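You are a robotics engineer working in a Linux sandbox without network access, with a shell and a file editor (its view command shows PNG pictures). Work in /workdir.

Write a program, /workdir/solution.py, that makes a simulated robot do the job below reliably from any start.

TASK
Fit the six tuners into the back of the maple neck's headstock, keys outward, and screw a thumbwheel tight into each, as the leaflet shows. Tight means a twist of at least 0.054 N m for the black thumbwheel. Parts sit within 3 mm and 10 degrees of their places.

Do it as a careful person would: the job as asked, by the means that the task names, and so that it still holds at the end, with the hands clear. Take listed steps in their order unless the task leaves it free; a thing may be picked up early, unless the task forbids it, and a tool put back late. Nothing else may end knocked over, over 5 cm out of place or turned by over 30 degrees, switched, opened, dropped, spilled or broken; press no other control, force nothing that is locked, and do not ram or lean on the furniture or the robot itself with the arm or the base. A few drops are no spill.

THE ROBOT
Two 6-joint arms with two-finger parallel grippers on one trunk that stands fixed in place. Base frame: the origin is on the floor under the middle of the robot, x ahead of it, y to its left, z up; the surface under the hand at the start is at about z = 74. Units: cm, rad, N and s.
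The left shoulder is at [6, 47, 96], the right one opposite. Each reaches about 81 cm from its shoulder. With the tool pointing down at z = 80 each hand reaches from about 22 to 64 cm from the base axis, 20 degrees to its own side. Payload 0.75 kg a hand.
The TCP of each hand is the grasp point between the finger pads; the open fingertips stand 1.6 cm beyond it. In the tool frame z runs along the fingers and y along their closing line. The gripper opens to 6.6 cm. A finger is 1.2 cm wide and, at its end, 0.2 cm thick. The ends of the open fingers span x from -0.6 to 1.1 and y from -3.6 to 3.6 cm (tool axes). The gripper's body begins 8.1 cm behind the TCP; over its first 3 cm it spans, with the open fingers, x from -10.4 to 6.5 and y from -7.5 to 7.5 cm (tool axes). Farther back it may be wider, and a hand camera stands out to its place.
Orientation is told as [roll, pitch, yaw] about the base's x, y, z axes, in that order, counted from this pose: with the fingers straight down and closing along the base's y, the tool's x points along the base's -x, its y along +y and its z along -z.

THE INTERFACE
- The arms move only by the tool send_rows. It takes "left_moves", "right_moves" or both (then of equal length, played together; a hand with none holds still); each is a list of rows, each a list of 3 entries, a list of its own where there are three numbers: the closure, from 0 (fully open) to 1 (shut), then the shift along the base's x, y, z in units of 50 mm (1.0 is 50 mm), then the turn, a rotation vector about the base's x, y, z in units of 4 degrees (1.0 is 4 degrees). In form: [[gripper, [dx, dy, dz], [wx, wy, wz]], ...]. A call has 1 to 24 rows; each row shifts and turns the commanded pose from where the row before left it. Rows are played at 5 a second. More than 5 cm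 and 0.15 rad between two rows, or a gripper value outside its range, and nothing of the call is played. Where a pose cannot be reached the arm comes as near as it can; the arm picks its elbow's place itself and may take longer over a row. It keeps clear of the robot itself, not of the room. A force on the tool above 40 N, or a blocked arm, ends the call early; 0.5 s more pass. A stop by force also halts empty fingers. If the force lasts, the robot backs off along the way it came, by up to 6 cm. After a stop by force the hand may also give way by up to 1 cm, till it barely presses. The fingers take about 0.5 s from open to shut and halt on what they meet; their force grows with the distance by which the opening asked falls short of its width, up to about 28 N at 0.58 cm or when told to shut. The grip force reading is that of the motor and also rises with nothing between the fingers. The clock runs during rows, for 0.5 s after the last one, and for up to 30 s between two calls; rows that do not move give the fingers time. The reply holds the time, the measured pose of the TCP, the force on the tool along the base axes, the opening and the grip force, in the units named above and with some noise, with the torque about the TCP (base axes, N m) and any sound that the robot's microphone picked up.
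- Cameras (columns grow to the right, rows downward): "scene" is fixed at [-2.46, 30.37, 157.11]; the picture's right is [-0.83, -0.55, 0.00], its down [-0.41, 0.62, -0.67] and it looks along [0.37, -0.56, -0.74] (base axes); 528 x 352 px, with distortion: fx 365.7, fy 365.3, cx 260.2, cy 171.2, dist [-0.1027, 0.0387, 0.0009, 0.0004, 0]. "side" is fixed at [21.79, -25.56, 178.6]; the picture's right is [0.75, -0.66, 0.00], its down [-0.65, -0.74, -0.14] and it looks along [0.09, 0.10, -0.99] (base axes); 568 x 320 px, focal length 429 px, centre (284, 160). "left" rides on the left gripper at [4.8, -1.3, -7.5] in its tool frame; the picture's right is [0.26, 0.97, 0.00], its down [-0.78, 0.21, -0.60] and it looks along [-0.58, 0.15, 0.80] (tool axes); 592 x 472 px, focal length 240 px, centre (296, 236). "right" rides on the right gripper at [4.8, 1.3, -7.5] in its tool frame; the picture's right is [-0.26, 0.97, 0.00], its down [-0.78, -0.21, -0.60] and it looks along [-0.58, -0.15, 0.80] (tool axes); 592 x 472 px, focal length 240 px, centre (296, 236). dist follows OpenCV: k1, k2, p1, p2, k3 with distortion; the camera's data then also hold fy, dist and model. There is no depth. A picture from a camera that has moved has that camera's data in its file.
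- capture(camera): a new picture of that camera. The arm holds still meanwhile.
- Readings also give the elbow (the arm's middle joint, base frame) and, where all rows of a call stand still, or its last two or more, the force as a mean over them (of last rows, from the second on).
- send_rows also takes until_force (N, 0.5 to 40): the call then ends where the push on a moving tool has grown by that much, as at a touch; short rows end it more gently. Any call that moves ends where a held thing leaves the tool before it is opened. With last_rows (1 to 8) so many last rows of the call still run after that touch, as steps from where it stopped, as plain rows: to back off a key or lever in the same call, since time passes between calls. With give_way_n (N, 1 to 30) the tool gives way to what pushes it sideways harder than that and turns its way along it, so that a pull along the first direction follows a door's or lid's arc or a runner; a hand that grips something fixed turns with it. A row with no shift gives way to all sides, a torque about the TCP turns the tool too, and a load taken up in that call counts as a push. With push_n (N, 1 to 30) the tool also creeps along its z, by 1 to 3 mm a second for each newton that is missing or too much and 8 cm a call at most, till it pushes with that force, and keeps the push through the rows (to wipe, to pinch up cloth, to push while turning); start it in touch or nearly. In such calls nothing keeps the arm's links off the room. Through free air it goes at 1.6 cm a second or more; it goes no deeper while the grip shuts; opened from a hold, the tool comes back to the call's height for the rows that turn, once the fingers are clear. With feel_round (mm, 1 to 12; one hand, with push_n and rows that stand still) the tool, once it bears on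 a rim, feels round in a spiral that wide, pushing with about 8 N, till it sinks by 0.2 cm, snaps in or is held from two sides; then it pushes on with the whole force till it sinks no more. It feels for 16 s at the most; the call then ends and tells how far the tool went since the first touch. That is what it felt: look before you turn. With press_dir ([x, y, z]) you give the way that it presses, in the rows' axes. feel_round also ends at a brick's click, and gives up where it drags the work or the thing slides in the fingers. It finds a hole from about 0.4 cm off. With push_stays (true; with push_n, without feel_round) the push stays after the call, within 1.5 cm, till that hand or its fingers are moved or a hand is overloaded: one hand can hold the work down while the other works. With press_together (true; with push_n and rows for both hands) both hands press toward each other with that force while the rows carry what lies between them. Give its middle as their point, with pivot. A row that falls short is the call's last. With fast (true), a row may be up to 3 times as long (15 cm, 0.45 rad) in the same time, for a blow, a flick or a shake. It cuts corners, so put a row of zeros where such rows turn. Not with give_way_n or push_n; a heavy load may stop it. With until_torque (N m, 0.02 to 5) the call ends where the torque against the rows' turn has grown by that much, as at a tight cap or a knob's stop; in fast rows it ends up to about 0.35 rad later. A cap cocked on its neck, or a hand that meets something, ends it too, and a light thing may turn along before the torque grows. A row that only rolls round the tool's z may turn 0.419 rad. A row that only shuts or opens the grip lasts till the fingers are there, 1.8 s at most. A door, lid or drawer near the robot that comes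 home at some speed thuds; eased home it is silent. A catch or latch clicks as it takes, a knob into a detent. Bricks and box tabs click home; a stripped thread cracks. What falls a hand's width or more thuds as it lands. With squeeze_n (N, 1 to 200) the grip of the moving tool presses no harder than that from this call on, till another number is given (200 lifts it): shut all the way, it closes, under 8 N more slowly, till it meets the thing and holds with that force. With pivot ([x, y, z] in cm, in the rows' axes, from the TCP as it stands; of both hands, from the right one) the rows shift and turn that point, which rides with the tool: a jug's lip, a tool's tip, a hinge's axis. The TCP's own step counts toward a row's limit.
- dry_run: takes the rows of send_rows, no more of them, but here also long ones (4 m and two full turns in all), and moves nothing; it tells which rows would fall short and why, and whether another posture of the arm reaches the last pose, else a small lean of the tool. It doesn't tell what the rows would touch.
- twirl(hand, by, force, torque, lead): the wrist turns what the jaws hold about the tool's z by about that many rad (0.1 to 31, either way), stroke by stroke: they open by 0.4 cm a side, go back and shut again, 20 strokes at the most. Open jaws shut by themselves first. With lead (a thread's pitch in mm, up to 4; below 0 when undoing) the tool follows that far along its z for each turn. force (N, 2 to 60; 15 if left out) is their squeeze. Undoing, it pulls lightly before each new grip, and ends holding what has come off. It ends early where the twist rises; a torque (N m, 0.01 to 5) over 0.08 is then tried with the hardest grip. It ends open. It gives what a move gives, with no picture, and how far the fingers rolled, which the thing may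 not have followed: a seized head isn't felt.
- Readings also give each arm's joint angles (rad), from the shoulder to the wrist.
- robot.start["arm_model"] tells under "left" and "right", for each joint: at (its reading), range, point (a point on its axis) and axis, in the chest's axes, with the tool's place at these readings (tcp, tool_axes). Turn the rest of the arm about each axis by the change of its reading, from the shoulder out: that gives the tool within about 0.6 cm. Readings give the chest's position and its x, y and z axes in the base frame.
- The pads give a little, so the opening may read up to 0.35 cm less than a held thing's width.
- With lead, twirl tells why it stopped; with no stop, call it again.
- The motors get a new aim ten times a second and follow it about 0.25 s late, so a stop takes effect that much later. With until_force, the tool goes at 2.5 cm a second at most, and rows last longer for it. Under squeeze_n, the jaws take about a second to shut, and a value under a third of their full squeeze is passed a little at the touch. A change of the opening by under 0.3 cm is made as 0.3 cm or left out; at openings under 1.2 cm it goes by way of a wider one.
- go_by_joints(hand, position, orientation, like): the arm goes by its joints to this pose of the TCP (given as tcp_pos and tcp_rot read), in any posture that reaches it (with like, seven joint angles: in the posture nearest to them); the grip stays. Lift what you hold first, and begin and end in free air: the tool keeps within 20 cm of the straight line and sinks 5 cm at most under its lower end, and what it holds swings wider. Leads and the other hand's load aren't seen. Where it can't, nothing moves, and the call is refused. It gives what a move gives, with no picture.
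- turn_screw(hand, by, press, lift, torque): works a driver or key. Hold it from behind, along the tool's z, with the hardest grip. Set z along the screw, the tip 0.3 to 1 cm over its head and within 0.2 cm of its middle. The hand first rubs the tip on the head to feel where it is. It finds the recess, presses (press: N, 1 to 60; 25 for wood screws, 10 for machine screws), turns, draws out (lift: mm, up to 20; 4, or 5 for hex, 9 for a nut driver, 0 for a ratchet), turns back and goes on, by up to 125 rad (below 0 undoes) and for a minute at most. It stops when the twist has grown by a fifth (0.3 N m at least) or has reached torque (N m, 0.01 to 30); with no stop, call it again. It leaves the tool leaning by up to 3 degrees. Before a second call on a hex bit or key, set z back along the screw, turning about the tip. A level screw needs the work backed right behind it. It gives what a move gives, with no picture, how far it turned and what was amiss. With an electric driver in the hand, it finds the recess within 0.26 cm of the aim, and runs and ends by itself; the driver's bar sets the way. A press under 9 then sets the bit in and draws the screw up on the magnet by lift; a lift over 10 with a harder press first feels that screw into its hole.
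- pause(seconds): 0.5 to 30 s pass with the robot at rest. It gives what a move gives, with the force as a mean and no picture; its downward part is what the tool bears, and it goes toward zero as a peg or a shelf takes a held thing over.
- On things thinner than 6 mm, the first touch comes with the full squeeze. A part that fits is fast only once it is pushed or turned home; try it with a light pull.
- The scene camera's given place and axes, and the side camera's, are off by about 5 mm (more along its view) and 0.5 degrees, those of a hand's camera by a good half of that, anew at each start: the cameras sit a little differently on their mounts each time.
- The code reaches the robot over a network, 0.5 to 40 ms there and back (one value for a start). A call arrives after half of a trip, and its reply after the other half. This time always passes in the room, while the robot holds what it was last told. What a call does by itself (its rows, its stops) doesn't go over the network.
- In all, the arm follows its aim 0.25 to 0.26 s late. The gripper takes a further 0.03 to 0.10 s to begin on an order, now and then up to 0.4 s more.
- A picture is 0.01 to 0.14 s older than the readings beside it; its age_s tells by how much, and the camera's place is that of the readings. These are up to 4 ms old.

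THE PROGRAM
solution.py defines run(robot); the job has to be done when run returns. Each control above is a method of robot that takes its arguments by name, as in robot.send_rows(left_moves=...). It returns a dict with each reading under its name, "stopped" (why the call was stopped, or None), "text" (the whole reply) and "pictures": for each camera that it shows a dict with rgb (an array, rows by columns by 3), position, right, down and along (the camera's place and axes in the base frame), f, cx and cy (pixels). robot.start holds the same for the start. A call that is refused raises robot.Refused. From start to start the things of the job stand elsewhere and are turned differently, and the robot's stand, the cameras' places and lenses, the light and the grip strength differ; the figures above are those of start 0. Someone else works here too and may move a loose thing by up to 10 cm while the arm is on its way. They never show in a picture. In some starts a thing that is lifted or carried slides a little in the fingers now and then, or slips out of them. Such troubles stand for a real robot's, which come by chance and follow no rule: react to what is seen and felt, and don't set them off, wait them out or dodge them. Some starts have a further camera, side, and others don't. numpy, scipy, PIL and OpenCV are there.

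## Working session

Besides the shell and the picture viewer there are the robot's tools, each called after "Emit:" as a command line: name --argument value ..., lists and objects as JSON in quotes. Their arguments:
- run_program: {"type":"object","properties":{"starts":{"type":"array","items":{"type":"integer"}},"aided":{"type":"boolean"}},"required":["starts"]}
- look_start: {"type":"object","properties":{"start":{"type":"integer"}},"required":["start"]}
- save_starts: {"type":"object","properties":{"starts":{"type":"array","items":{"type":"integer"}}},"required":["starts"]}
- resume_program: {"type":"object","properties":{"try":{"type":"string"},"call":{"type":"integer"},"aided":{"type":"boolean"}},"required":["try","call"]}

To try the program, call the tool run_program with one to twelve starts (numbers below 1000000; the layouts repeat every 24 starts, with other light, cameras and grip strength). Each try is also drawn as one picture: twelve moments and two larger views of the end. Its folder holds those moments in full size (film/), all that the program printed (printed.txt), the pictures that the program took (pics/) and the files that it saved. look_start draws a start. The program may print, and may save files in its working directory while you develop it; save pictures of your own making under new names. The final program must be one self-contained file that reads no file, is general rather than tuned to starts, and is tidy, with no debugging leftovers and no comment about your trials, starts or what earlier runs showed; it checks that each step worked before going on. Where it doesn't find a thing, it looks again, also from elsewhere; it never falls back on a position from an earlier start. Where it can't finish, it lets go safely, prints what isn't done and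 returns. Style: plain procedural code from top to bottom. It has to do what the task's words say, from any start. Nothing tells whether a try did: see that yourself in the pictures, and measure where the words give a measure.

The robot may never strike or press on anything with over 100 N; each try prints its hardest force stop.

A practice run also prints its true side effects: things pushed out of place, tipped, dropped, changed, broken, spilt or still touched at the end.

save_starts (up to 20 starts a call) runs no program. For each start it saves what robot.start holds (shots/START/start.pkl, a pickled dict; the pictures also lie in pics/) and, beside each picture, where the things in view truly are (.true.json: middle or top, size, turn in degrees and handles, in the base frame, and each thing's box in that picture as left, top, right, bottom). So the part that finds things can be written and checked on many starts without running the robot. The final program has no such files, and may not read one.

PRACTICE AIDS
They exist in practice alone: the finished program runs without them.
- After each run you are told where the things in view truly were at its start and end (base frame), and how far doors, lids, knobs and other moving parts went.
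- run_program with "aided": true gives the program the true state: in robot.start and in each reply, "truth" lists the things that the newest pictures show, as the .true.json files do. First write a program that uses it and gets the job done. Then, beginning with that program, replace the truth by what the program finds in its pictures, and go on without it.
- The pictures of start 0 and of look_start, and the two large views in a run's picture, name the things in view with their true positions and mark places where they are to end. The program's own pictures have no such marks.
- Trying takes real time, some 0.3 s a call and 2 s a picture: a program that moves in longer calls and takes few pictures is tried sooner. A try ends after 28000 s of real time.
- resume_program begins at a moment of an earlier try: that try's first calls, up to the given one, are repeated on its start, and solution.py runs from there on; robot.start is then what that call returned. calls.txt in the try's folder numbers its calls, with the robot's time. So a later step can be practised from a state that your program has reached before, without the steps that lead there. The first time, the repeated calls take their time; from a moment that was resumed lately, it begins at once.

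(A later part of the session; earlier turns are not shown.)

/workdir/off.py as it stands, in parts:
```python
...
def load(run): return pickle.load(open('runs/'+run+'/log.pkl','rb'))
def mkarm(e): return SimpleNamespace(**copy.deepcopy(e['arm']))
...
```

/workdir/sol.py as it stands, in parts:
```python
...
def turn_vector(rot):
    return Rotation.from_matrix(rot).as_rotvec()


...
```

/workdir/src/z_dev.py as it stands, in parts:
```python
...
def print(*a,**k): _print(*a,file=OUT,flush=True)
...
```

```bash
cd /workdir; cut -c1-200 runs/027_start0/out.txt | grep -v "^     w\|^     t\|^     b\|next_step"
```

```text
[18 23s c2] find_headstock: [54.12 -5.02 78.6 ] yaw -0.0 d[-0.18 -0.02  0.  ] err[  3.34   4.97  -6.07  -8.93  12.28 -33.8 ]
[42 50s c20] survey: [[36.6, -5.8, 77.2], [37.9, -27.0, 75.6]]
MARK 000000 42
[48 81s c3] inspect: t*[ 38.85 -11.46  77.15] y-90 t2 s0.84 |true[0.03 0.01 0.04] y-90 t0 n=14
[58 99s c0] take: True w1.85 h81 l27 s1 open1.82 t[ 38.75 -11.48  80.38] y-90 t1 s0.00 |true[-0.06  0.03  0.03] y-90 t1
[59 99s c0] check_hold: True open1.82 at[ 0.06 -0.07  1.07] hold[ 0.43 -0.15  0.97] z[-0.47  0.08 -0.88] t[ 38.86 -11.22  80.15] y-90 t2 s0.00 |true[-0.17 -0.19  0.29] y-90 t0
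[61 103s c0] check_hold: True open1.82 at[ 0.03 -0.09  1.1 ] hold[ 0.48 -0.19  0.97] z[-0.48  0.1  -0.87] t[56.87 -8.91 81.85] y-91 t2 s0.00 |true[-0.08 -0.19  0.39] y-91 t2
[61 103s c1] carry: t*[56.82 -9.02 78.6 ] y-90 t0 s0.00 hole0 h80 l28 s-0
[65 112s c0] feel_for_hole: t[57.   -8.7  78.36] y-90 t1 s0.00 |true[-0.13 -0.33  0.31] y-94 t2
[65 112s c0] insert: True off[ 0.17  0.32 -0.24] t[57.   -8.7  78.36] y-90 t1 s0.00 |true[-0.13 -0.33  0.31] y-94 t2
[75 123s c2] review: 0 head[54.12 -5.02] true[array([54.12, -5.02])] n=13 t*[56.78 -9.01 78.68] y-93 t0 s0.73 |true[ 0.08  0.06 -0.08] y-93 t0
[81 135s c3] inspect: t*[38.85 -5.97 77.09] y-90 t1 s0.84 |true[0.03 0.03 0.1 ] y-90 t0 n=14
[90 150s c0] take: True w2.24 h1 l45 s1 open2.24 t[38.65 -5.78 80.24] y-90 t2 s0.00 |true[ 0.04 -0.07  0.15] y-90 t0
[91 150s c0] check_hold: True open2.24 at[ 0.81 -0.23  0.31] hold[-0.2   0.37  0.79] z[-0.02  0.7  -0.72] t[38.54 -5.81 80.25] y-90 t0 s0.00 |true[ 0.13 -0.02  0.13] y-90 t0
[93 155s c0] check_hold: True open2.24 at[ 0.79 -0.25  0.29] hold[-0.22  0.36  0.77] z[-0.02  0.7  -0.71] t[56.74 -1.15 81.59] y-90 t1 s0.00 |true[0.14 0.03 0.04] y-91 t1
[93 155s c0] carry: t*[56.83 -1.02 78.6 ] y-90 t0 s0.00 hole2 h1 l44 s2
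[101 168s c0] feel_for_hole: t[56.99 -0.97 78.57] y-90 t2 s0.00 |true[-0.13  0.13 -0.03] y-90 t5
[101 168s c0] insert: True off[ 0.16  0.06 -0.03] t[56.99 -0.97 78.57] y-90 t2 s0.00 |true[-0.13  0.13 -0.03] y-90 t5
[111 181s c2] review: 2 head[54.12 -5.02] true[array([54.12, -5.02])] n=15 t*[56.9  -0.96 78.61] y-89 t0 s0.80 |true[ 0.08  0.02 -0.02] y-90 t0
[117 190s c0] inspect: None n=14
[123 199s c2] inspect: t[32.17  6.27 75.45] y-39 t91 s0.78 |true[0.05 0.07 0.05] y-34 t90 n=14
[133 216s c0] take: True w1.85 h110 l10 s8 open1.76 t[32.27  6.18 76.85] y-36 t90 s0.00 |true[-0.05  0.16  0.05] y-31 t90
[134 216s c0] check_hold: True open1.76 at[-0.75 -0.03  0.09] hold[0.02 0.03 0.75] z[-1.   -0.   -0.09] t[32.29  6.19 76.78] y-33 t90 s0.00 |true[-0.07  0.15  0.12] y-31 t90
[137 223s c0] check_hold: True open1.76 at[-0.75 -0.03  0.12] hold[0.04 0.04 0.75] z[-0.99 -0.02 -0.1 ] t[ 43.52 -41.47  76.93] y-34 t90 s0.00 |true[-0.11  0.1   0.01] y-35 t90
[137 223s c0] carry: t[ 43.25 -41.43  75.4 ] y-36 t90 s0.00 h112 l11 s9
[142 231s c0] lay_down: t[ 43.42 -41.43  75.46] y-37 t90 s1.00 |true[-0.03  0.15  0.  ] y-36 t90
[148 241s c1] inspect: t[ 43.47 -41.36  75.47] y-40 t91 s0.78 |true[-0.09  0.07  0.01] y-36 t90 n=14
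[163 264s c0] take: True w1.85 h62 l46 flip s-8 open1.74 t[ 43.73 -41.58  76.84] y-36 t90 s0.00 |true[-0.15  0.09 -0.06] y-33 t90
[164 264s c0] check_hold: True open1.74 at[ 0.4  -0.02  0.76] hold[ 0.25 -0.02  0.82] z[-0.7  -0.   -0.71] t[ 43.7  -41.58  76.83] y-35 t90 s0.00 |true[-0.13  0.09 -0.06] y-33 t90
[169 275s c0] check_hold: True open1.74 at[ 0.33 -0.05  0.79] hold[ 0.3  -0.06  0.8 ] z[-0.69  0.01 -0.73] t[56.83 -5.05 81.74] y-89 t1 s0.00 |true[-0.05 -0.01  0.06] y-89 t0
[169 275s c0] carry: t*[56.82 -5.02 78.6 ] y-90 t0 s0.00 hole1 h90 l44 s-0
[179 287s c0] insert: True off[ 0.15  0.12 -0.01] t[56.97 -4.9  78.59] y-90 t0 s0.00 |true[-0.1  -0.02  0.11] y-90 t1
[188 298s c2] review: 1 head[54.12 -5.02] true[array([54.12, -5.02])] n=13 t*[56.89 -4.98 78.62] y-89 t0 s0.75 |true[-0.01  0.05 -0.02] y-90 t0
[194 311s c4] inspect: b*[ 34.39 -11.49  77.18] y-90 t1 s0.83 |true[-0.01  0.06  0.01] y-90 t0 n=15
[202 326s c0] take: True w2.24 h1 l35 s1 open2.21 b[ 34.37 -11.44  80.33] y-90 t1 s0.00 |true[ 0.01 -0.08  0.05] y-90 t0
[203 326s c0] check_hold: True open2.21 at[ 0.43 -0.23  0.7 ] hold[-0.22 -0.03  0.82] z[-0.    0.56 -0.83] b[ 34.39 -11.48  80.35] y-90 t1 s0.00 |true[-0.02 -0.04  0.06] y-90 t0
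[205 330s c0] check_hold: True open2.21 at[ 0.43 -0.24  0.72] hold[-0.23 -0.04  0.84] z[-0.01  0.56 -0.83] b[51.34 -0.94 81.9 ] y-90 t1 s0.00 |true[-0.06  0.01  0.09] y-90 t1
[205 330s c0] carry: b*[51.43 -1.02 78.6 ] y-90 t0 s0.00 hole5 h0 l34 s0
[219 349s c0] feel_for_hole: b[51.5  -0.93 78.6 ] y-90 t2 s0.00 |true[-0.04  0.1   0.12] y-90 t1
[219 349s c0] insert: True off[ 0.07  0.09 -0.  ] b[51.5  -0.93 78.6 ] y-90 t2 s0.00 |true[-0.04  0.1   0.12] y-90 t1
[229 360s c2] review: 5 head[54.12 -5.02] true[array([54.12, -5.02])] n=14 b*[51.45 -0.94 78.62] y-90 t1 s0.83 |true[ 0.03  0.01 -0.03] y-90 t0
[235 371s c3] inspect: b*[34.36 -5.94 77.08] y-90 t1 s0.87 |true[0.03 0.02 0.09] y-90 t0 n=14
[244 386s c0] take: True w2.24 h3 l19 s1 open2.21 b[34.18 -6.09 80.29] y-90 t2 s0.00 |true[ 0.11 -0.04  0.07] y-90 t0
[245 386s c0] check_hold: True open2.21 at[ 0.2  -0.22  0.73] hold[-0.22 -0.05  0.75] z[-0.    0.33 -0.94] b[34.25 -6.12 80.33] y-89 t1 s0.00 |true[0.04 0.01 0.05] y-90 t0
[247 390s c0] check_hold: True open2.21 at[ 0.2  -0.24  0.71] hold[-0.23 -0.04  0.74] z[-0.02  0.32 -0.95] b[51.43 -5.04 82.18] y-90 t1 s0.00 |true[-0.06  0.02  0.04] y-90 t1
[247 390s c0] carry: b*[51.42 -5.02 78.6 ] y-90 t0 s0.00 hole4 h1 l19 s0
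[262 406s c0] insert: True off[ 0.06  0.11 -0.01] b[51.48 -4.92 78.59] y-90 t0 s0.00 |true[-0.01 -0.    0.12] y-90 t1
[271 416s c2] review: 4 head[54.12 -5.02] true[array([54.12, -5.02])] n=13 b*[51.43 -4.93 78.59] y-90 t0 s0.69 |true[0.04 0.01 0.  ] y-90 t0
[277 426s c1] inspect: b[40.18  6.17 75.36] y-151 t91 s0.81 |true[0.01 0.07 0.12] y-157 t90 n=13
[287 444s c0] take: True w0.5 h49 l25 s-23 open0.45 b[40.17  6.18 76.92] y-149 t91 s0.00 |true[0.01 0.06 0.04] y-155 t90
[288 444s c0] check_hold: True open0.45 at[ 1.78 -0.04 -0.16] hold[ 0.17  0.08 -1.78] z[-0.95 -0.25 -0.19] b[40.25  6.2  76.84] y-156 t90 s0.00 |true[-0.08 -0.05  0.13] y-156 t90
[293 454s c0] check_hold: True open0.45 at[ 1.79  0.   -0.18] hold[ 0.18  0.04 -1.79] z[-0.95 -0.24 -0.2 ] b[ 41.74 -38.7   76.83] y93 t90 s0.00 |true[-0.04  0.02  0.03] y95 t90
[293 454s c0] carry: b[ 41.71 -38.78  75.4 ] y96 t90 s0.00 h-59 l26 s-24
[298 462s c0] lay_down: b[ 41.82 -38.65  75.39] y98 t90 s1.00 |true[-0.04 -0.04  0.08] y96 t90
[304 472s c1] inspect: b[ 41.8  -38.67  75.46] y93 t90 s0.78 |true[-0.03 -0.03  0.03] y96 t90 n=13
[317 491s c0] take: True w1.85 h0 l55 s-8 open1.74 b[ 41.85 -38.93  76.59] y96 t90 s0.00 |true[-0.08  0.03 -0.02] y92 t90
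[318 491s c0] check_hold: True open1.74 at[-0.14 -0.02  0.72] hold[0.31 0.02 0.67] z[-0.59  0.01 -0.81] b[ 41.75 -38.97  76.54] y101 t91 s0.00 |true[0.03 0.08 0.01] y92 t90
[321 500s c0] check_hold: True open1.74 at[-0.18 -0.04  0.75] hold[0.28 0.03 0.72] z[-0.57  0.01 -0.82] b[51.42 -9.05 81.81] y-90 t1 s0.00 |true[-0.04  0.01 -0.04] y-90 t1
[321 500s c0] carry: b*[51.42 -9.02 78.6 ] y-90 t0 s0.00 hole3 h90 l36 flip s0
[325 506s c0] insert: True off[0.08 0.12 0.02] b[51.51 -8.9  78.62] y-90 t1 s0.00 |true[-0.04  0.08 -0.01] y-89 t1
[334 519s c2] review: 3 head[54.18 -4.9 ] true[array([54.12, -5.02])] n=13 b*[51.47 -8.92 78.66] y-90 t0 s0.87 |true[ 0.   -0.   -0.05] y-89 t0
[340 533s c1] inspect: w[ 34.31 -40.99  74.8 ] y-1 t0 s0.93 |true[-0.08 -0.03 -0.  ] y170 t0 n=13
[349 548s c0] take: True w1.8 h-11 l40 s-0 open1.76 w[ 34.38 -40.85  76.13] y169 t0 s0.00 |true[-0.16  0.03 -0.03] y169 t0
[350 548s c0] check_hold: True open1.76 at[0.62 0.01 0.33] hold[-0.29  0.    0.64] z[-0.61  0.   -0.79] w[ 34.33 -40.83  76.1 ] y169 t3 s0.00 |true[-0.11  0.01  0.  ] y169 t0
[354 556s c0] check_hold: True open1.76 at[ 0.58 -0.02  0.36] hold[-0.26 -0.03  0.63] z[-0.58  0.   -0.81] w[56.96 -0.84 81.68] y-130 t2 s0.00 |true[-0.13  0.01  0.12] y-129 t3
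[354 556s c0] carry: w*[56.96 -0.84 80.3 ] y-130 t0 s0.00 hole2 h50 l38 s-0
[362 565s c0] insert: True off[ 0.02 -0.04 -0.16] w[56.98 -0.88 80.14] y-130 t0 s0.00 |true[-0.05 -0.04  0.16] y-129 t1
[371 576s c1] review: 2 head[54.18 -4.9 ] true[array([54.12, -5.02])] n=12 t*[56.89 -0.93 78.54] y-89 t2 s0.65 |true[-0.01  0.05  0.04] y-89 t0
        w*[56.9  -0.93 80.17] y0 t1 s0.85 |true[0.03 0.   0.13] y-129 t0
[371 576s c0] plan_strokes: l45 [82.17  2.17]
[442 721s c2] review: 2 head[54.18 -4.9 ] true[array([54.12, -4.92])] n=12 t*[56.93 -0.92 78.64] y-91 t1 s0.69 |true[ 0.04  0.01 -0.05] y-91 t0
        w*[56.92 -0.92 80.11] y0 t1 s0.91 |true[ 0.   -0.01 -0.01] y-42 t0
[442 721s c0] plan_strokes: l45 [82.17  2.17]
[473 781s c0] move_to: FAILED off[ 0.33 -0.    0.51]
[474 783s c0] stroke: FAILED
[480 792s c2] review: 2 head[54.18 -4.9 ] true[array([54.12, -4.92])] n=12 t*[56.97 -0.87 78.61] y-91 t1 s0.67 |true[ 0.1   0.08 -0.02] y-92 t0
        w*[56.97 -0.88 80.03] y0 t1 s0.88 |true[0.05 0.06 0.07] y77 t0
[480 792s c0] plan_strokes: l45 [82.17  2.17]
[494 817s c0] move_to: FAILED off[-0.27 -0.06 -0.47]
[495 819s c0] stroke: FAILED
[501 828s c1] review: 2 head[54.18 -4.9 ] true[array([54.12, -4.92])] n=12 t*[56.94 -0.86 78.61] y-92 t1 s0.68 |true[ 0.03  0.07 -0.02] y-92 t0
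        w*[56.93 -0.86 80.01] y-0 t1 s0.90 |true[-0.01  0.04  0.09] y0 t0
[501 828s c0] plan_strokes: l45 [82.17  2.17]
[520 867s c0] move_to: FAILED off[-0.12 -0.23 -0.7 ]
[521 869s c0] stroke: FAILED
[527 878s c2] review: 2 head[54.18 -4.9 ] true[array([54.12, -4.92])] n=12 t*[56.92 -0.84 78.55] y-94 t1 s0.62 |true[0.02 0.02 0.03] y-94 t0
        w*[56.91 -0.86 79.98] y-0 t0 s0.86 |true[0.02 0.03 0.02] y-135 t0
[527 878s c0] plan_strokes: l45 [82.17  2.17]
[562 953s c1] review: 2 head[54.18 -4.9 ] true[array([54.12, -4.92])] n=12 t*[56.78 -0.84 78.61] y-94 t0 s0.65 |true[ 0.07  0.01 -0.02] y-94 t0
        w*[56.77 -0.84 79.99] y-0 t1 s0.90 |true[0.06 0.02 0.01] y-135 t0
[568 965s c1] inspect: w[ 46.4  -18.25  74.81] y1 t1 s0.94 |true[-0.07  0.02 -0.01] y-6 t0 n=12
[575 979s c0] take: True w1.8 h-9 l31 s-0 open1.76 w[ 46.45 -18.08  76.24] y171 t1 s0.00 |true[-0.03 -0.04  0.06] y-7 t1
[576 979s c0] check_hold: True open1.76 at[0.3  0.03 0.42] hold[-0.04  0.02  0.52] z[-0.51  0.01 -0.86] w[ 46.39 -18.04  76.16] y171 t1 s0.00 |true[ 0.03 -0.08  0.14] y-7 t1
[578 984s c0] check_hold: True open1.76 at[0.28 0.   0.38] hold[-0.08 -0.    0.47] z[-0.46  0.   -0.89] w[56.93 -4.86 81.71] y-130 t3 s0.00 |true[-0.01  0.04  0.09] y53 t0
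[578 984s c0] carry: w*[56.95 -4.87 80.3 ] y-130 t0 s0.00 hole1 h49 l31 s-1
[585 992s c0] insert: True off[-0.06  0.03 -0.04] w[56.89 -4.83 80.26] y-130 t0 s0.00 |true[0.03 0.01 0.04] y53 t2
[594 1002s c2] review: 1 head[54.18 -4.9 ] true[array([54.12, -4.92])] n=11 t*[56.81 -4.83 78.62] y-90 t1 s0.69 |true[ 0.06  0.   -0.03] y-90 t0
        w*[56.79 -4.86 80.24] y0 t0 s0.88 |true[0.04 0.03 0.06] y53 t0
[594 1002s c0] plan_strokes: l40 [84.6 -0.4]
[627 1077s c0] move_to: FAILED off[0.13 0.07 0.6 ]
[628 1078s c0] stroke: FAILED
[634 1087s c1] review: 1 head[54.18 -4.9 ] true[array([54.12, -4.92])] n=11 t*[56.89 -4.83 78.63] y-91 t1 s0.70 |true[ 0.07  0.03 -0.03] y-92 t0
        w*[56.88 -4.83 80.16] y-0 t0 s0.89 |true[0.04 0.01 0.04] y74 t0
[634 1087s c0] plan_strokes: l40 [84.6 -0.4]
[648 1123s c0] move_to: FAILED off[0.19 0.28 0.57]
[649 1124s c0] stroke: FAILED
[655 1133s c2] review: 1 head[54.18 -4.9 ] true[array([54.12, -4.92])] n=11 t*[56.88 -4.81 78.61] y-92 t1 s0.70 |true[ 0.08  0.04 -0.02] y-92 t0
        w*[56.86 -4.84 80.13] y0 t0 s0.86 |true[0.06 0.02 0.07] y-95 t0
[655 1133s c0] plan_strokes: l40 [84.6 -0.4]
[737 1301s c2] review: 1 head[54.05 -4.82] true[array([54.12, -4.92])] n=11 t*[56.72 -4.8  78.64] y-94 t1 s0.69 |true[ 0.04  0.07 -0.04] y-94 t0
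        w*[56.71 -4.81 79.99] y-0 t0 s0.93 |true[ 0.01 -0.01  0.01] y49 t0
[743 1314s c2] inspect: w[ 28.84 -15.84  74.75] y-2 t1 s0.90 |true[-0.01  0.01  0.05] y-2 t0 n=11
[745 1321s c0] still_there: False 0.06
[745 1321s c0] take: False w1.8 h99 l19 s0 open3.16 
[751 1334s c1] inspect: w[ 46.07 -30.79  74.79] y0 t1 s0.94 |true[-0.05 -0.04  0.01] y15 t0 n=11
[760 1350s c0] take: True w1.8 h-19 l20 s0 open1.79 w[ 45.99 -30.73  76.15] y161 t0 s0.00 |true[-0.07  0.01  0.05] y15 t0
[761 1350s c0] check_hold: True open1.79 at[ 0.22 -0.01  0.4 ] hold[-0.05 -0.01  0.46] z[-0.38  0.   -0.92] w[ 45.91 -30.71  76.09] y161 t2 s0.00 |true[ 0.01 -0.01  0.11] y15 t0
[763 1355s c0] check_hold: True open1.79 at[ 0.16 -0.04  0.4 ] hold[-0.04 -0.04  0.43] z[-0.3  -0.01 -0.95] w[56.6  -8.77 81.6 ] y-140 t5 s0.00 |true[-0.08  0.04  0.1 ] y74 t2
[763 1355s c0] carry: w*[56.7  -8.81 80.3 ] y-140 t0 s0.00 hole0 h39 l22 s-0
[771 1363s c0] insert: True off[ 0.21  0.04 -0.14] w[56.92 -8.77 80.16] y-140 t1 s0.00 |true[-0.09  0.05  0.14] y74 t1
[781 1374s c1] review: 0 head[54.05 -4.82] true[array([54.02, -4.92])] n=10 t*[56.79 -8.8  78.61] y-92 t0 s0.69 |true[-0.02  0.01 -0.02] y-92 t0
        w*[56.78 -8.81 80.22] y0 t0 s0.89 |true[ 0.04 -0.01  0.08] y74 t0
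[781 1374s c0] plan_strokes: l30 [86.96 -8.04]
[855 1537s c2] review: 0 head[54.05 -4.82] true[array([54.12, -4.82])] n=10 t*[56.82 -8.72 78.64] y-92 t1 s0.64 |true[ 0.04  0.03 -0.05] y-92 t0
        w*[56.81 -8.75 80.08] y-0 t0 s0.87 |true[0.01 0.03 0.02] y-57 t0
[855 1537s c0] plan_strokes: l30 [86.96 -8.04]
[920 1664s c2] review: 0 head[54.05 -4.82] true[array([54.02, -4.82])] n=11 t*[56.69 -8.75 78.68] y-94 t0 s0.67 |true[ 0.06  0.03 -0.08] y-94 t0
        w*[56.71 -8.76 80.  ] y0 t0 s0.90 |true[ 0.01  0.04 -0.  ] y72 t0
[926 1678s c3] inspect: w[ 29.11 -19.94  74.77] y2 t0 s0.90 |true[-0.09  0.02  0.03] y170 t0 n=12
[938 1697s c0] take: True w1.8 h81 l35 s-0 open1.79 w[ 29.18 -19.88  76.07] y-99 t1 s0.00 |true[-0.06 -0.04  0.03] y169 t1
[939 1697s c0] check_hold: True open1.79 at[ 0.3  -0.08  0.37] hold[-0.04 -0.08  0.48] z[-0.56 -0.01 -0.83] w[ 29.26 -19.94  76.01] y-99 t1 s0.00 |true[-0.13  0.01  0.09] y169 t1
[942 1703s c0] check_hold: True open1.79 at[ 0.24 -0.08  0.36] hold[-0.01 -0.08  0.44] z[-0.53 -0.01 -0.85] w[51.36 -0.72 81.54] y-150 t2 s0.00 |true[-0.13  0.1   0.16] y118 t1
[942 1703s c0] carry: w*[51.37 -0.74 80.3 ] y-150 t0 s0.00 hole5 h30 l34 s0
[945 1707s c0] insert: True off[ 0.26  0.   -0.19] w[51.63 -0.74 80.11] y-150 t0 s0.00 |true[-0.1   0.01  0.19] y117 t4
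[954 1718s c2] review: 5 head[54.05 -4.82] true[array([54.02, -4.82])] n=11 b*[51.32 -0.78 78.65] y-91 t0 s0.75 |true[ 0.05  0.03 -0.04] y-91 t0
        w*[51.32 -0.78 80.23] y0 t0 s0.89 |true[0.   0.06 0.07] y117 t0
[954 1718s c0] plan_strokes: l35 [95.52  0.52]
[1040 1895s c2] review: 5 head[54.05 -4.82] true[array([54.02, -4.82])] n=11 b*[51.37 -0.78 78.62] y-91 t0 s0.72 |true[-0.    0.03 -0.03] y-91 t0
        w*[51.37 -0.78 80.03] y0 t0 s0.92 |true[0.06 0.06 0.07] y-17 t0
[1040 1895s c0] plan_strokes: l35 [95.52  0.52]
[1084 1982s c2] review: 5 head[54.05 -4.82] true[array([54.02, -4.82])] n=11 b*[51.32 -0.77 78.63] y-95 t0 s0.73 |true[ 0.02  0.04 -0.03] y-94 t0
        w*[51.32 -0.77 79.97] y0 t1 s0.93 |true[0.   0.05 0.03] y113 t0
[1090 1996s c0] inspect: None n=10
[1114 2024s c8] survey: [[36.5, -5.8, 77.2], [38.0, -27.1, 75.6]]
[1120 2042s c3] inspect: w[ 29.54 -24.96  74.8 ] y-0 t0 s0.94 |true[-0.02 -0.06  0.  ] y-121 t0 n=6
[1138 2068s c0] take: True w1.8 h80 l30 s0 open1.76 w[ 29.63 -25.06  76.16] y-100 t0 s0.00 |true[-0.1  -0.07  0.04] y-121 t0
[1139 2068s c0] check_hold: True open1.76 at[ 0.35 -0.05  0.43] hold[-0.09 -0.05  0.55] z[-0.49 -0.   -0.87] w[ 29.67 -25.1   76.06] y-100 t1 s0.00 |true[-0.15 -0.02  0.14] y-121 t0
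[1143 2075s c0] check_hold: True open1.76 at[ 0.35 -0.1   0.43] hold[-0.09 -0.09  0.54] z[-0.5  -0.01 -0.87] w[51.46 -4.8  81.64] y-90 t1 s0.00 |true[-0.14 -0.03  0.16] y-111 t1
[1143 2075s c0] carry: w*[51.36 -4.73 80.3 ] y-90 t0 s0.00 hole4 h90 l29 s0
[1146 2079s c0] insert: True off[ 0.17 -0.02 -0.2 ] w[51.52 -4.75 80.1 ] y-90 t0 s0.00 |true[-0.1   0.03  0.2 ] y-112 t1
[1155 2092s c2] review: 4 head[54.05 -4.82] true[array([54.02, -4.82])] n=6 b*[51.38 -4.75 78.64] y-90 t0 s0.76 |true[-0.01  0.02 -0.04] y-90 t0
        w*[51.38 -4.75 80.23] y-0 t0 s0.89 |true[0.05 0.03 0.07] y-112 t0
[1155 2092s c0] plan_strokes: l30 [102.93  -7.07]
[1237 2261s c3] review: 4 head[54.11 -4.7 ] true[array([54.02, -4.72])] n=7 b*[51.41 -4.71 78.62] y-91 t1 s0.75 |true[-0.05  0.05 -0.02] y-91 t0
        w*[51.42 -4.71 80.01] y-0 t0 s0.91 |true[ 0.01 -0.01  0.09] y95 t0
[1237 2261s c0] plan_strokes: l25 [97.97 -7.03]
[1269 2329s c2] review: 4 head[54.11 -4.7 ] true[array([54.02, -4.72])] n=7 b*[51.38 -4.72 78.64] y-95 t0 s0.74 |true[-0.04  0.08 -0.05] y-94 t0
        w*[51.38 -4.72 80.  ] y-0 t0 s0.91 |true[0.05 0.   0.  ] y-116 t0
[1275 2341s c0] inspect: None n=6
[1281 2353s c3] inspect: w[27.41 -6.85 74.83] y179 t178 s0.88 |true[ 0.02  0.03 -0.03] y0 t180 n=7
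[1284 2362s c0] move_to: FAILED off[-0.01  0.09  2.8 ]
[1285 2363s c0] take: False w1.8 h50 l54 s1 open2.97 
[1292 2375s c3] inspect: w[27.39 -6.84 74.8 ] y-179 t179 s0.86 |true[ 0.04  0.01 -0.  ] y0 t180 n=7
[1295 2384s c0] move_to: FAILED off[-0.09 -0.    3.54]
[1296 2386s c0] take: False w1.8 h50 l56 s-1 open3.0 
[1302 2391s c4] inspect: w[27.37 -6.9  74.87] y-178 t179 s0.91 |true[ 0.05  0.07 -0.07] y0 t180 n=14
[1304 2399s c0] still_there: False 0.11
[1304 2399s c0] take: False w1.8 h52 l55 s0 open3.02 
[1313 2418s c0] inspect: None n=13
!! 1324 survey 2436.3 ['the right upper arm leant on something, up to 42 N', 'hardest press of base, trunk or arm so far: 39 N', 'stops so far: 1', 'stopped in row 4 (right hand): the arm was blocked 
!! 1328 survey 2444.5 ['hardest press of base, trunk or arm so far: 39 N', 'stops so far: 1']
!! 1330 survey 2446.4 ['hardest press of base, trunk or arm so far: 39 N', 'stops so far: 1']
!! 1332 survey 2448.4 ['hardest press of base, trunk or arm so far: 39 N', 'stops so far: 1']
!! 1334 survey 2450.5 ['hardest press of base, trunk or arm so far: 39 N', 'stops so far: 1']
!! 1336 survey 2452.7 ['hardest press of base, trunk or arm so far: 39 N', 'stops so far: 1']
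!! 1338 survey 2455.0 ['hardest press of base, trunk or arm so far: 39 N', 'stops so far: 1']
!! 1340 survey 2457.6 ['hardest press of base, trunk or arm so far: 39 N', 'stops so far: 1']
!! 1342 survey 2460.1 ['hardest press of base, trunk or arm so far: 39 N', 'stops so far: 1']
[1343 2460s c6] survey: [[36.6, -5.9, 77.2], [37.9, -26.9, 75.6]]
!! 1345 inspect 2472.6 ['hardest press of base, trunk or arm so far: 39 N', 'stops so far: 1']
!! 1347 inspect 2475.3 ['hardest press of base, trunk or arm so far: 39 N', 'stops so far: 1']
!! 1349 inspect 2478.2 ['hardest press of base, trunk or arm so far: 39 N', 'stops so far: 1']
[1350 2478s c3] inspect: w[27.41 -6.83 74.79] y-180 t179 s0.88 |true[0.01 0.01 0.01] y0 t180 n=2
!! 1352 take 2488.8 ['hardest press of base, trunk or arm so far: 39 N', 'stops so far: 1']
!! 1354 take 2489.6 ['hardest press of base, trunk or arm so far: 39 N', 'stops so far: 1']
[1354 2490s c0] move_to: FAILED off[0.11 0.01 1.69]
!! 1355 take 2491.3 ['hardest press of base, trunk or arm so far: 39 N', 'stops so far: 1']
[1355 2491s c0] take: False w1.8 h-61 l35 flip s1 open3.0 
!! 1356 inspect 2495.2 ['hardest press of base, trunk or arm so far: 39 N', 'stops so far: 1']
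!! 1358 inspect 2497.7 ['hardest press of base, trunk or arm so far: 39 N', 'stops so far: 1']
!! 1360 inspect 2500.6 ['hardest press of base, trunk or arm so far: 39 N', 'stops so far: 1']
[1361 2501s c2] inspect: w[27.44 -6.83 74.79] y-180 t177 s0.89 |true[-0.02  0.01  0.01] y0 t180 n=3
!! 1363 take 2510.5 ['hardest press of base, trunk or arm so far: 39 N', 'stops so far: 1']
!! 1365 take 2512.8 ['hardest press of base, trunk or arm so far: 39 N', 'stops so far: 1']
[1365 2513s c0] move_to: FAILED off[-0.08 -0.75  5.65]
!! 1366 take 2514.8 ['hardest press of base, trunk or arm so far: 39 N', 'stops so far: 1']
[1366 2515s c0] take: False w1.8 h-21 l38 flip s1 open3.02 
```

```bash
cd /workdir; grep "1324 survey" runs/027_start0/out.txt; for s in 4 12; do echo == $s; cut -c1-200 runs/027_start$s/out.txt | grep  "FAILED\|False\|None\|!!\|feel\|survey\|take:\|lay_down" | cut -c1-150; done
```

```text
!! 1324 survey 2436.3 ['the right upper arm leant on something, up to 42 N', 'hardest press of base, trunk or arm so far: 39 N', 'stops so far: 1', 'stopped in row 4 (right hand): the arm was blocked (upper arm on something outside); the commanded pose is now the measured one']
== 4
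[42 53s c19] survey: [[38.1, -27.6, 75.6], [39.9, -2.6, 77.2]]
[59 98s c0] take: True w2.24 h3 l46 s0 open2.22 t[41.79 -2.72 80.06] y-87 t1 s0.00 |true[-0.04 -0.19  0.02] y-87 t0
[97 155s c0] take: True w2.24 h4 l34 s1 open2.22 t[41.93 -8.6  80.19] y-88 t2 s0.00 |true[ 0.03 -0.19 -0.08] y-88 t1
[130 206s c0] take: True w2.24 h-1 l30 s-1 open2.25 t[41.89  2.52 80.3 ] y-89 t2 s0.00 |true[-0.05 -0.04  0.01] y-88 t1
[143 228s c0] feel_for_hole: t[57.32 -9.55 78.58] y-90 t2 s0.00 |true[-0.2   0.01 -0.02] y-91 t10
[153 241s c2] review: 0 head[54.54 -5.54] true[array([54.38, -5.63])] n=10 None
[171 268s c0] take: True w2.24 h0 l26 s0 open2.19 t[57.16 -9.64 82.14] y-91 t9 s0.00 |true[0.09 0.02 0.08] y-91 t6
[173 270s c0] move_to: FAILED off[-0.12 -0.09 -0.58]
[173 270s c0] insert: False off[-0.13 -0.08  2.37] t[57.1  -9.63 80.97] y-90 t0 s0.00 |true[0.14 0.01 0.04] y-90 t1
[181 287s c0] feel_for_hole: t[57.25 -9.53 78.62] y-90 t2 s0.00 |true[-0.24 -0.01 -0.07] y-90 t10
[191 300s c2] review: 0 head[54.54 -5.54] true[array([54.38, -5.53])] n=11 None
[209 326s c0] take: True w2.24 h-5 l30 s-3 open2.22 t[57.06 -9.59 81.9 ] y-90 t11 s0.00 |true[0.   0.12 0.07] y-91 t9
[218 354s c0] feel_for_hole: t[57.78 -9.53 79.25] y-88 t3 s0.00 |true[-0.45 -0.07 -0.11] y-89 t17
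[219 371s c0] feel_for_hole: t[57.91 -9.48 79.07] y-85 t3 s0.00 |true[-0.55 -0.11  0.08] y-86 t18
[222 392s c0] feel_for_hole: t[57.21 -9.56 78.55] y-98 t3 s0.00 |true[-0.25  0.01  0.28] y-98 t7
[251 438s c0] take: True w2.24 h3 l29 s1 open2.22 b[37.45 -8.79 80.35] y-89 t2 s0.00 |true[ 0.   -0.21 -0.09] y-88 t1
[291 492s c0] take: True w2.24 h2 l19 s0 open2.22 b[37.18  2.22 80.27] y-88 t2 s0.00 |true[-0.02 -0.11  0.08] y-89 t0
[331 546s c0] take: True w2.24 h11 l14 s2 open2.22 b[37.31 -3.34 80.23] y-89 t3 s0.00 |true[ 0.04 -0.19 -0.08] y-89 t1
[365 601s c0] take: True w1.8 h32 l38 s1 open1.77 w[ 28.98 -27.37  76.06] y-149 t2 s0.00 |true[ 0.2  -0.35  0.04] y-48 t1
[373 616s c0] feel_for_hole: w[57.25 -1.23 80.1 ] y-129 t1 s0.00 |true[-0.06 -0.1   0.2 ] y-28 t20
[475 821s c0] take: True w1.8 h-17 l33 s0 open1.77 w[ 32.48 -41.44  75.84] y163 t1 s0.00 |true[ 0.1  -0.19  0.16] y-32 t2
[492 844s c1] review: 1 head[54.47 -5.45] true[array([54.38, -5.53])] n=11 None
[508 871s c0] take: True w1.85 h80 l36 s1 open1.8 t[57.24 -5.46 81.64] y-91 t1 s0.00 |true[0.09 0.06 0.07] y-92 t0
[637 1131s c0] take: True w1.8 h7 l19 s-1 open1.77 w[ 30.41 -15.8   75.9 ] y-172 t2 s0.00 |true[ 0.07 -0.23  0.1 ] y63 t0
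[740 1334s c0] take: True w1.8 h-19 l25 s0 open1.77 w[ 46.92 -31.89  75.88] y160 t1 s0.00 |true[ 0.16 -0.14  0.12] y-92 t1
[852 1539s c0] take: True w1.8 h29 l14 s-0 open1.77 w[ 45.55 -42.78  75.94] y-150 t1 s0.00 |true[ 0.33 -0.05  0.16] y53 t1
!! 856 carry 1544.7 ['stopped in row 7 (right hand): the held thing left the tool; the commanded pose is now the measured one']
[857 1545s c0] check_hold: False open0.0 at[ 0.15 -0.01  0.33] hold[-0.07 -0.01  0.36] z[-0.25 -0.   -0.97] w[ 54.79 -22.91  86.31] y-138 t1 s0.00 |tr
[857 1545s c0] carry: None h42 l13 s0
[882 1573s c7] survey: [[39.5, -3.3, 77.2], [38.3, -27.6, 75.6]]
[894 1603s c0] take: True w1.8 h1 l41 s1 open1.77 w[ 33.89 -29.59  76.56] y-180 t1 s0.00 |true[-0.01 -0.24 -0.16] y-122 t26
[944 1698s c0] move_to: FAILED off[0.32 0.12 0.66]
[945 1700s c0] stroke: FAILED
[1032 1858s c6] survey: [[39.8, -3.1, 77.2], [38.3, -27.3, 75.6]]
[1056 1892s c7] survey: [[39.5, -3.1, 77.2], [38.0, -27.6, 75.6]]
[1080 1928s c6] survey: [[39.5, -3.3, 77.2], [38.3, -27.6, 75.6]]
[1104 1963s c6] survey: [[39.8, -3.1, 77.2], [38.3, -27.3, 75.6]]
[1129 1998s c7] survey: [[39.5, -3.1, 77.2], [38.0, -27.6, 75.6]]
[1153 2034s c6] survey: [[39.5, -3.3, 77.2], [38.3, -27.6, 75.6]]
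[1177 2068s c6] survey: [[39.8, -3.1, 77.2], [38.3, -27.3, 75.6]]
== 12
[42 51s c20] survey: [[35.8, -5.2, 77.2], [37.3, -26.5, 75.6]]
[56 96s c0] take: True w1.85 h70 l47 s0 open1.86 t[ 38.12 -11.09  80.17] y-90 t1 s0.00 |true[ 0.07 -0.11  0.02] y-96 t0
[73 128s c0] feel_for_hole: t[56.12 -0.53 78.54] y-90 t3 s0.00 |true[ 0.15 -0.28  0.4 ] y-106 t9
[83 142s c3] review: 2 head[53.34 -4.49] true[array([53.34, -4.49])] n=14 None
[107 184s c0] take: True w1.85 h80 l31 s0 open1.81 t[38.14 -5.53 80.21] y-90 t1 s0.00 |true[ 0.05  0.03 -0.02] y-92 t2
[139 237s c0] take: True w1.85 h88 l24 s0 open1.79 t[45.48  6.32 75.92] y8 t88 s0.00 |true[0.01 0.11 0.07] y-13 t91
[149 252s c0] lay_down: t[ 45.69 -15.2   75.48] y-39 t91 s1.00 |true[ 0.01  0.26 -0.02] y-37 t90
[162 277s c0] take: True w1.85 h60 l51 s9 open1.76 t[ 45.68 -15.11  76.62] y-43 t91 s0.00 |true[-0.02  0.14  0.04] y-35 t90
[211 346s c11] survey: [[35.7, -5.2, 77.2], [37.5, -26.7, 75.6]]
[228 384s c0] take: True w1.85 h78 l44 s8 open1.79 t[56.4  -0.69 82.01] y-101 t8 s0.00 |true[0.01 0.01 0.03] y-104 t10
[232 388s c0] move_to: FAILED off[-0.12 -0.11 -0.61]
[232 388s c0] insert: False off[-0.13 -0.11  2.34] t[56.05 -0.55 80.94] y-90 t0 s0.00 |true[0.04 0.05 0.07] y-92 t1
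[238 395s c0] move_to: FAILED off[ 0.02 -0.18 -0.65]
[239 403s c0] feel_for_hole: t[56.04 -0.55 78.62] y-88 t2 s0.00 |true[ 0.05 -0.11  0.14] y-94 t3
[262 443s c0] take: True w2.24 h1 l34 s1 open2.24 b[33.59 -5.62 80.23] y-90 t1 s0.00 |true[0.   0.02 0.04] y-90 t1
[294 493s c0] take: True w1.85 h90 l17 s8 open1.78 b[36.04  6.79 76.81] y-31 t90 s0.00 |true[ 0.1   0.13 -0.02] y-32 t90
[303 508s c0] lay_down: b[ 31.68 -42.68  75.41] y-42 t90 s1.00 |true[-0.31  0.41  0.06] y-40 t90
[319 536s c0] take: True w1.85 h-139 l38 flip s6 open1.78 b[ 31.85 -42.32  76.87] y-30 t91 s0.00 |true[-0.2   0.13  0.16] y-44 t89
[356 597s c0] take: True w0.92 h125 l26 s-1 open0.85 b[ 36.46 -15.67  76.61] y-35 t65 s0.00 |true[-0.05  0.06  0.04] y-33 t65
[365 615s c0] lay_down: b[ 29.71 -43.93  75.16] y-129 t90 s1.00 |true[-0.36  0.51  0.3 ] y-132 t90
[382 643s c0] take: True w1.85 h130 l46 flip s9 open1.76 b[ 29.69 -43.84  76.68] y-129 t90 s0.00 |true[-0.18  0.43  0.09] y-138 t89
[396 673s c0] feel_for_hole: b[50.64 -8.44 78.55] y-92 t3 s0.00 |true[-0.11 -0.03  0.2 ] y-92 t7
[429 724s c0] take: True w1.8 h21 l41 s1 open1.78 w[ 38.57 -40.4   75.95] y-161 t2 s0.00 |true[-0.24  0.22  0.05] y-167 t1
[527 905s c0] move_to: FAILED off[0.15 0.13 0.56]
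[528 907s c0] stroke: FAILED
[563 974s c0] move_to: FAILED off[-0.28 -0.1  -0.53]
[564 976s c0] stroke: FAILED
[624 1095s c0] take: True w1.8 h43 l36 s-0 open1.78 w[ 32.77 -36.66  75.93] y-136 t1 s0.00 |true[-0.24  0.17  0.17] y86 t0
[789 1418s c0] move_to: FAILED off[0.14 0.15 0.68]
[790 1420s c0] stroke: FAILED
[865 1566s c0] take: True w1.8 h30 l40 s-0 open1.78 w[ 28.11 -15.28  75.88] y-149 t3 s0.00 |true[ 0.03 -0.01  0.02] y91 t1
[1167 2072s c0] take: True w1.8 h-23 l23 s-1 open1.78 w[ 45.53 -36.71  76.17] y160 t3 s0.00 |true[-0.19  0.12  0.03] y-167 t0
[1244 2212s c0] move_to: FAILED off[0.2  0.02 0.63]
[1245 2214s c0] stroke: FAILED
[1290 2314s c0] move_to: FAILED off[-0.13 -0.18 -0.57]
[1291 2316s c0] stroke: FAILED
[1350 2441s c0] take: True w1.8 h-8 l21 s2 open1.76 w[ 45.24 -28.22  76.16] y168 t1 s0.00 |true[-0.1   0.13  0.14] y65 t2
[1533 2794s c0] take: True w1.8 h4 l11 s1 open1.78 w[ 27.5  -24.55  76.11] y-180 t0 s0.00 |true[-0.16  0.06  0.09] y-158 t1
```

View /workdir/runs/027_start12/film.png

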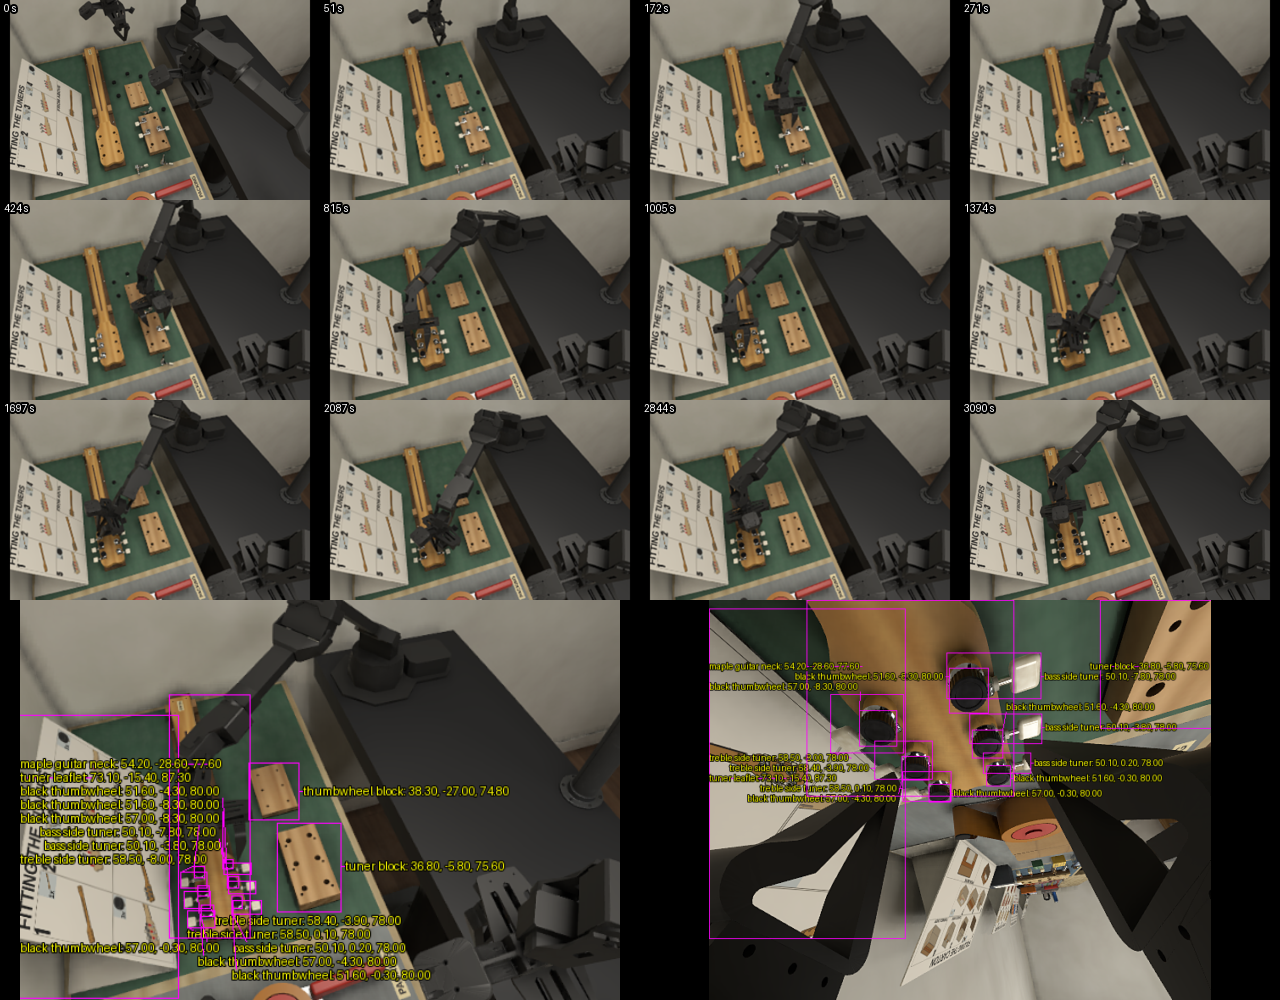

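```bash
cd /workdir; cat > t55.py <<'EOF'
from off import *
np.set_printoptions(precision=2)
L=load(sys.argv[1]);prev=None;tot={};cnt=0
for e in L:
    if e['kind']!='go': continue
    A=mkarm(e)
    if prev is not None and e['tag']=='stroke' and A.asked_opening==0 and prev[0].asked_opening==0:
        ang=np.degrees(turn_vector(A.rot@prev[0].rot.T)[2])
        W=lambda e:min([t for t in e['truth'] if t['name'].startswith('black')],key=lambda t:np.linalg.norm(t['centre']-A.point))
        a,b=W(prev[1]),W(e);d=(b['yaw']-a['yaw']+180)%360-180;key=tuple(np.round(np.array(a['centre'][:2])/2.6).astype(int))
        tot[key]=tot.get(key,0)+d
        m=np.array(e['rd']['right_moment']);m0=np.array(prev[1]['rd']['right_moment'])
        if len(sys.argv)<3 or int(sys.argv[2])<=e['n']<=int(sys.argv[3]): print(e['n'],f"hand{ang:.0f} wheel{d:.0f} tot{tot[key]/360:.2f}",b['centre'],'lag',((A.aim-A.q)*1000).round(),f"mz{m@A.rot[:,2]:.2f} mup{m[2]:.2f}",'F',e['rd']['right_contact_force'])
    prev=(A,e)
EOF
python3 t55.py 027_start4 | cut -c1-170
```

```text
392 hand-80 wheel-75 tot-0.21 [57.0, -0.9, 80.3] lag [  3. -20. -10.   6.   2.  -3.] mz-0.03 mup0.17 F [-9.3, -13.3, 1.5]
399 hand-81 wheel-79 tot-0.43 [57.0, -0.9, 80.3] lag [  5. -11. -15.  -1.   2.   1.] mz-0.04 mup0.19 F [-10.5, -15.6, 1.6]
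408 hand-81 wheel-79 tot-0.65 [57.1, -0.9, 80.2] lag [  4. -16. -13.   5.   4.  -1.] mz0.01 mup0.13 F [-4.0, -6.3, 2.3]
414 hand-81 wheel-79 tot-0.87 [57.2, -0.8, 80.3] lag [  5. -18.  -4.  -1.  -2.   5.] mz-0.02 mup0.08 F [-8.6, -11.9, 2.8]
419 hand-80 wheel-77 tot-1.08 [57.2, -0.8, 80.2] lag [  4. -17. -13.   1.   6.   5.] mz-0.06 mup0.18 F [-5.1, -8.0, 2.3]
427 hand-80 wheel-66 tot-1.26 [57.1, -0.8, 80.2] lag [  0. -20.  -8.  -7.  -4.   6.] mz0.02 mup-0.01 F [-6.2, -6.4, 1.4]
434 hand-80 wheel-81 tot-1.49 [57.1, -0.9, 80.2] lag [  3. -15. -12.  -1.  -1.   0.] mz-0.00 mup0.05 F [-6.8, -9.0, 0.5]
440 hand-81 wheel-80 tot-1.71 [57.1, -0.8, 80.2] lag [  3. -16.  -9.  -1.  -1.   4.] mz0.01 mup0.09 F [-8.5, -11.3, 3.4]
451 hand-80 wheel-78 tot-1.93 [57.1, -0.8, 80.2] lag [  4. -11. -14.  -3.   1.  -1.] mz-0.01 mup0.15 F [-11.8, -16.9, 2.0]
535 hand-86 wheel-87 tot-0.24 [57.3, -4.8, 80.3] lag [  5. -17.  -2.  -1.  -5.   9.] mz-0.02 mup-0.20 F [5.6, 6.8, 4.0]
545 hand-85 wheel-82 tot-0.47 [57.2, -4.8, 80.4] lag [  4. -21.   5. -11. -15.  12.] mz-0.05 mup0.10 F [-16.9, -19.2, 1.8]
550 hand-85 wheel-85 tot-0.71 [57.2, -4.8, 80.3] lag [  4. -15. -14.   4.   4.   1.] mz-0.08 mup0.17 F [-8.2, -10.0, 2.1]
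555 hand-85 wheel-87 tot-0.95 [57.1, -4.8, 80.2] lag [  2. -18. -10.  -2.  -5.   2.] mz0.01 mup0.04 F [-7.8, -9.5, 0.7]
564 hand-85 wheel-83 tot-1.18 [57.3, -4.8, 80.3] lag [  4. -20.  -4.   1.  -6.   1.] mz0.02 mup0.08 F [-10.7, -14.0, 2.8]
572 hand-85 wheel-79 tot-1.40 [57.3, -4.8, 80.2] lag [  2. -19.  -8.  11.  -2.  -5.] mz-0.02 mup0.18 F [-8.7, -11.8, 1.0]
580 hand-85 wheel-78 tot-1.61 [57.1, -4.8, 80.2] lag [  3. -20.  -6.   5.  -2.  -1.] mz0.01 mup-0.13 F [-2.1, -3.8, 2.3]
589 hand-85 wheel-84 tot-1.85 [57.2, -4.8, 80.2] lag [  4. -14. -15.  -4.   3.   1.] mz-0.02 mup0.12 F [-10.1, -12.7, 1.0]
601 hand-85 wheel-89 tot-2.09 [57.2, -4.8, 80.2] lag [  3. -17. -12.  -2.  -3.   0.] mz-0.04 mup0.18 F [-9.9, -12.7, 0.6]
609 hand-85 wheel-79 tot-2.31 [57.1, -4.8, 80.2] lag [  4. -21.  -4.  -4.  -5.   5.] mz-0.04 mup0.18 F [-11.7, -14.6, 0.5]
615 hand-85 wheel-85 tot-2.55 [57.2, -4.8, 80.1] lag [  4. -15. -14.   2.   1.  -1.] mz-0.09 mup0.19 F [-13.0, -16.3, 1.0]
663 hand-95 wheel-100 tot-0.28 [57.2, -8.8, 80.3] lag [  6. -17.  -9.  -3.  -2.   6.] mz0.01 mup0.10 F [-7.5, -8.9, 0.8]
671 hand-95 wheel-100 tot-0.56 [57.2, -8.8, 80.3] lag [  5. -22.   1.  -5. -11.  13.] mz-0.02 mup0.04 F [-6.7, -8.6, 0.5]
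677 hand-95 wheel-98 tot-0.83 [57.2, -8.7, 80.2] lag [  3. -21.  -3.  -1.  -9.   7.] mz-0.07 mup-0.09 F [-2.2, -3.6, 2.3]
685 hand-95 wheel-90 tot-1.08 [57.2, -8.8, 80.2] lag [  4. -25.   3.   2. -11.   6.] mz-0.13 mup-0.10 F [1.4, 0.0, 3.0]
695 hand-95 wheel-98 tot-1.35 [57.2, -8.7, 80.3] lag [  4. -17. -10.  -2.  -4.   6.] mz-0.03 mup0.04 F [-11.2, -12.0, 2.2]
701 hand-96 wheel-100 tot-1.63 [57.3, -8.8, 80.2] lag [  4. -16.  -3.   3. -10.   3.] mz-0.11 mup0.16 F [-16.6, -17.5, 2.5]
707 hand-95 wheel-97 tot-1.90 [57.1, -8.7, 80.1] lag [  4. -20.  -8.  -0.  -4.   3.] mz-0.03 mup0.14 F [-12.6, -13.6, -0.1]
714 hand-96 wheel-96 tot-2.16 [57.2, -8.8, 80.2] lag [  5. -23.   3.  -0. -13.   6.] mz0.03 mup0.00 F [-9.4, -9.9, 1.8]
767 hand-105 wheel-101 tot-0.28 [51.8, -0.8, 80.4] lag [  7. -19.  -1.  -7.  -7.  10.] mz-0.03 mup0.14 F [-13.4, -20.7, 1.0]
775 hand-105 wheel-106 tot-0.57 [51.9, -0.7, 80.3] lag [  5. -11. -17.   5.   7.   8.] mz-0.16 mup-0.02 F [-0.2, -0.1, 2.5]
782 hand-105 wheel-104 tot-0.86 [51.8, -0.7, 80.2] lag [  5. -14. -10.  -2.  -1.   3.] mz-0.01 mup-0.10 F [3.9, 4.8, 2.6]
790 hand-105 wheel-103 tot-1.15 [51.8, -0.7, 80.2] lag [  5. -13.  -8.  -2.  -3.   8.] mz-0.10 mup-0.15 F [1.3, 3.3, 5.8]
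798 hand-105 wheel-104 tot-1.44 [51.9, -0.7, 80.2] lag [  5. -17.  -9.   1.   1.   3.] mz-0.05 mup0.20 F [-10.8, -17.0, 1.3]
809 hand-105 wheel-104 tot-1.73 [51.8, -0.7, 80.2] lag [  4. -16. -11.  -3.  -2.   2.] mz-0.08 mup0.19 F [-12.4, -20.0, 1.0]
822 hand-105 wheel-103 tot-2.01 [51.9, -0.7, 80.2] lag [  4. -15.  -7.   5.  -2.   2.] mz-0.12 mup-0.17 F [6.9, 9.7, 7.2]
920 hand-110 wheel-111 tot-0.31 [51.8, -4.7, 80.3] lag [  3. -18.  -6.   1.  -3.   4.] mz-0.03 mup0.17 F [-8.7, -13.1, 0.4]
930 hand-110 wheel-112 tot-0.62 [51.8, -4.8, 80.3] lag [  1. -14. -17.   3.   3.   1.] mz-0.08 mup0.19 F [-9.1, -12.8, 0.6]
940 hand-110 wheel-108 tot-0.92 [51.8, -4.7, 80.2] lag [  2. -16.  -9.   2.  -2.  -2.] mz-0.00 mup0.13 F [-7.0, -9.0, 1.7]
959 hand-110 wheel-109 tot-1.22 [51.8, -4.7, 80.2] lag [  4. -18.  -3.   1.  -6.   4.] mz-0.05 mup0.15 F [-2.7, -5.8, 2.9]
969 hand-110 wheel-113 tot-1.54 [51.8, -4.7, 80.2] lag [  3. -13. -19.   5.   8.  -3.] mz-0.05 mup0.08 F [0.4, 0.0, 3.0]
984 hand-110 wheel-110 tot-1.84 [51.8, -4.7, 80.2] lag [  4. -11. -14.   2.   2.   4.] mz-0.06 mup0.03 F [-6.6, -10.3, 3.4]
991 hand-110 wheel-105 tot-2.13 [51.8, -4.7, 80.1] lag [  2. -18.  -8.   6.  -5.   2.] mz-0.03 mup0.15 F [-9.6, -13.1, 1.0]
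998 hand-110 wheel-109 tot-2.44 [51.8, -4.7, 80.1] lag [  1. -17. -15.   5.   2.  -2.] mz-0.06 mup0.18 F [-9.0, -12.0, 1.0]
```

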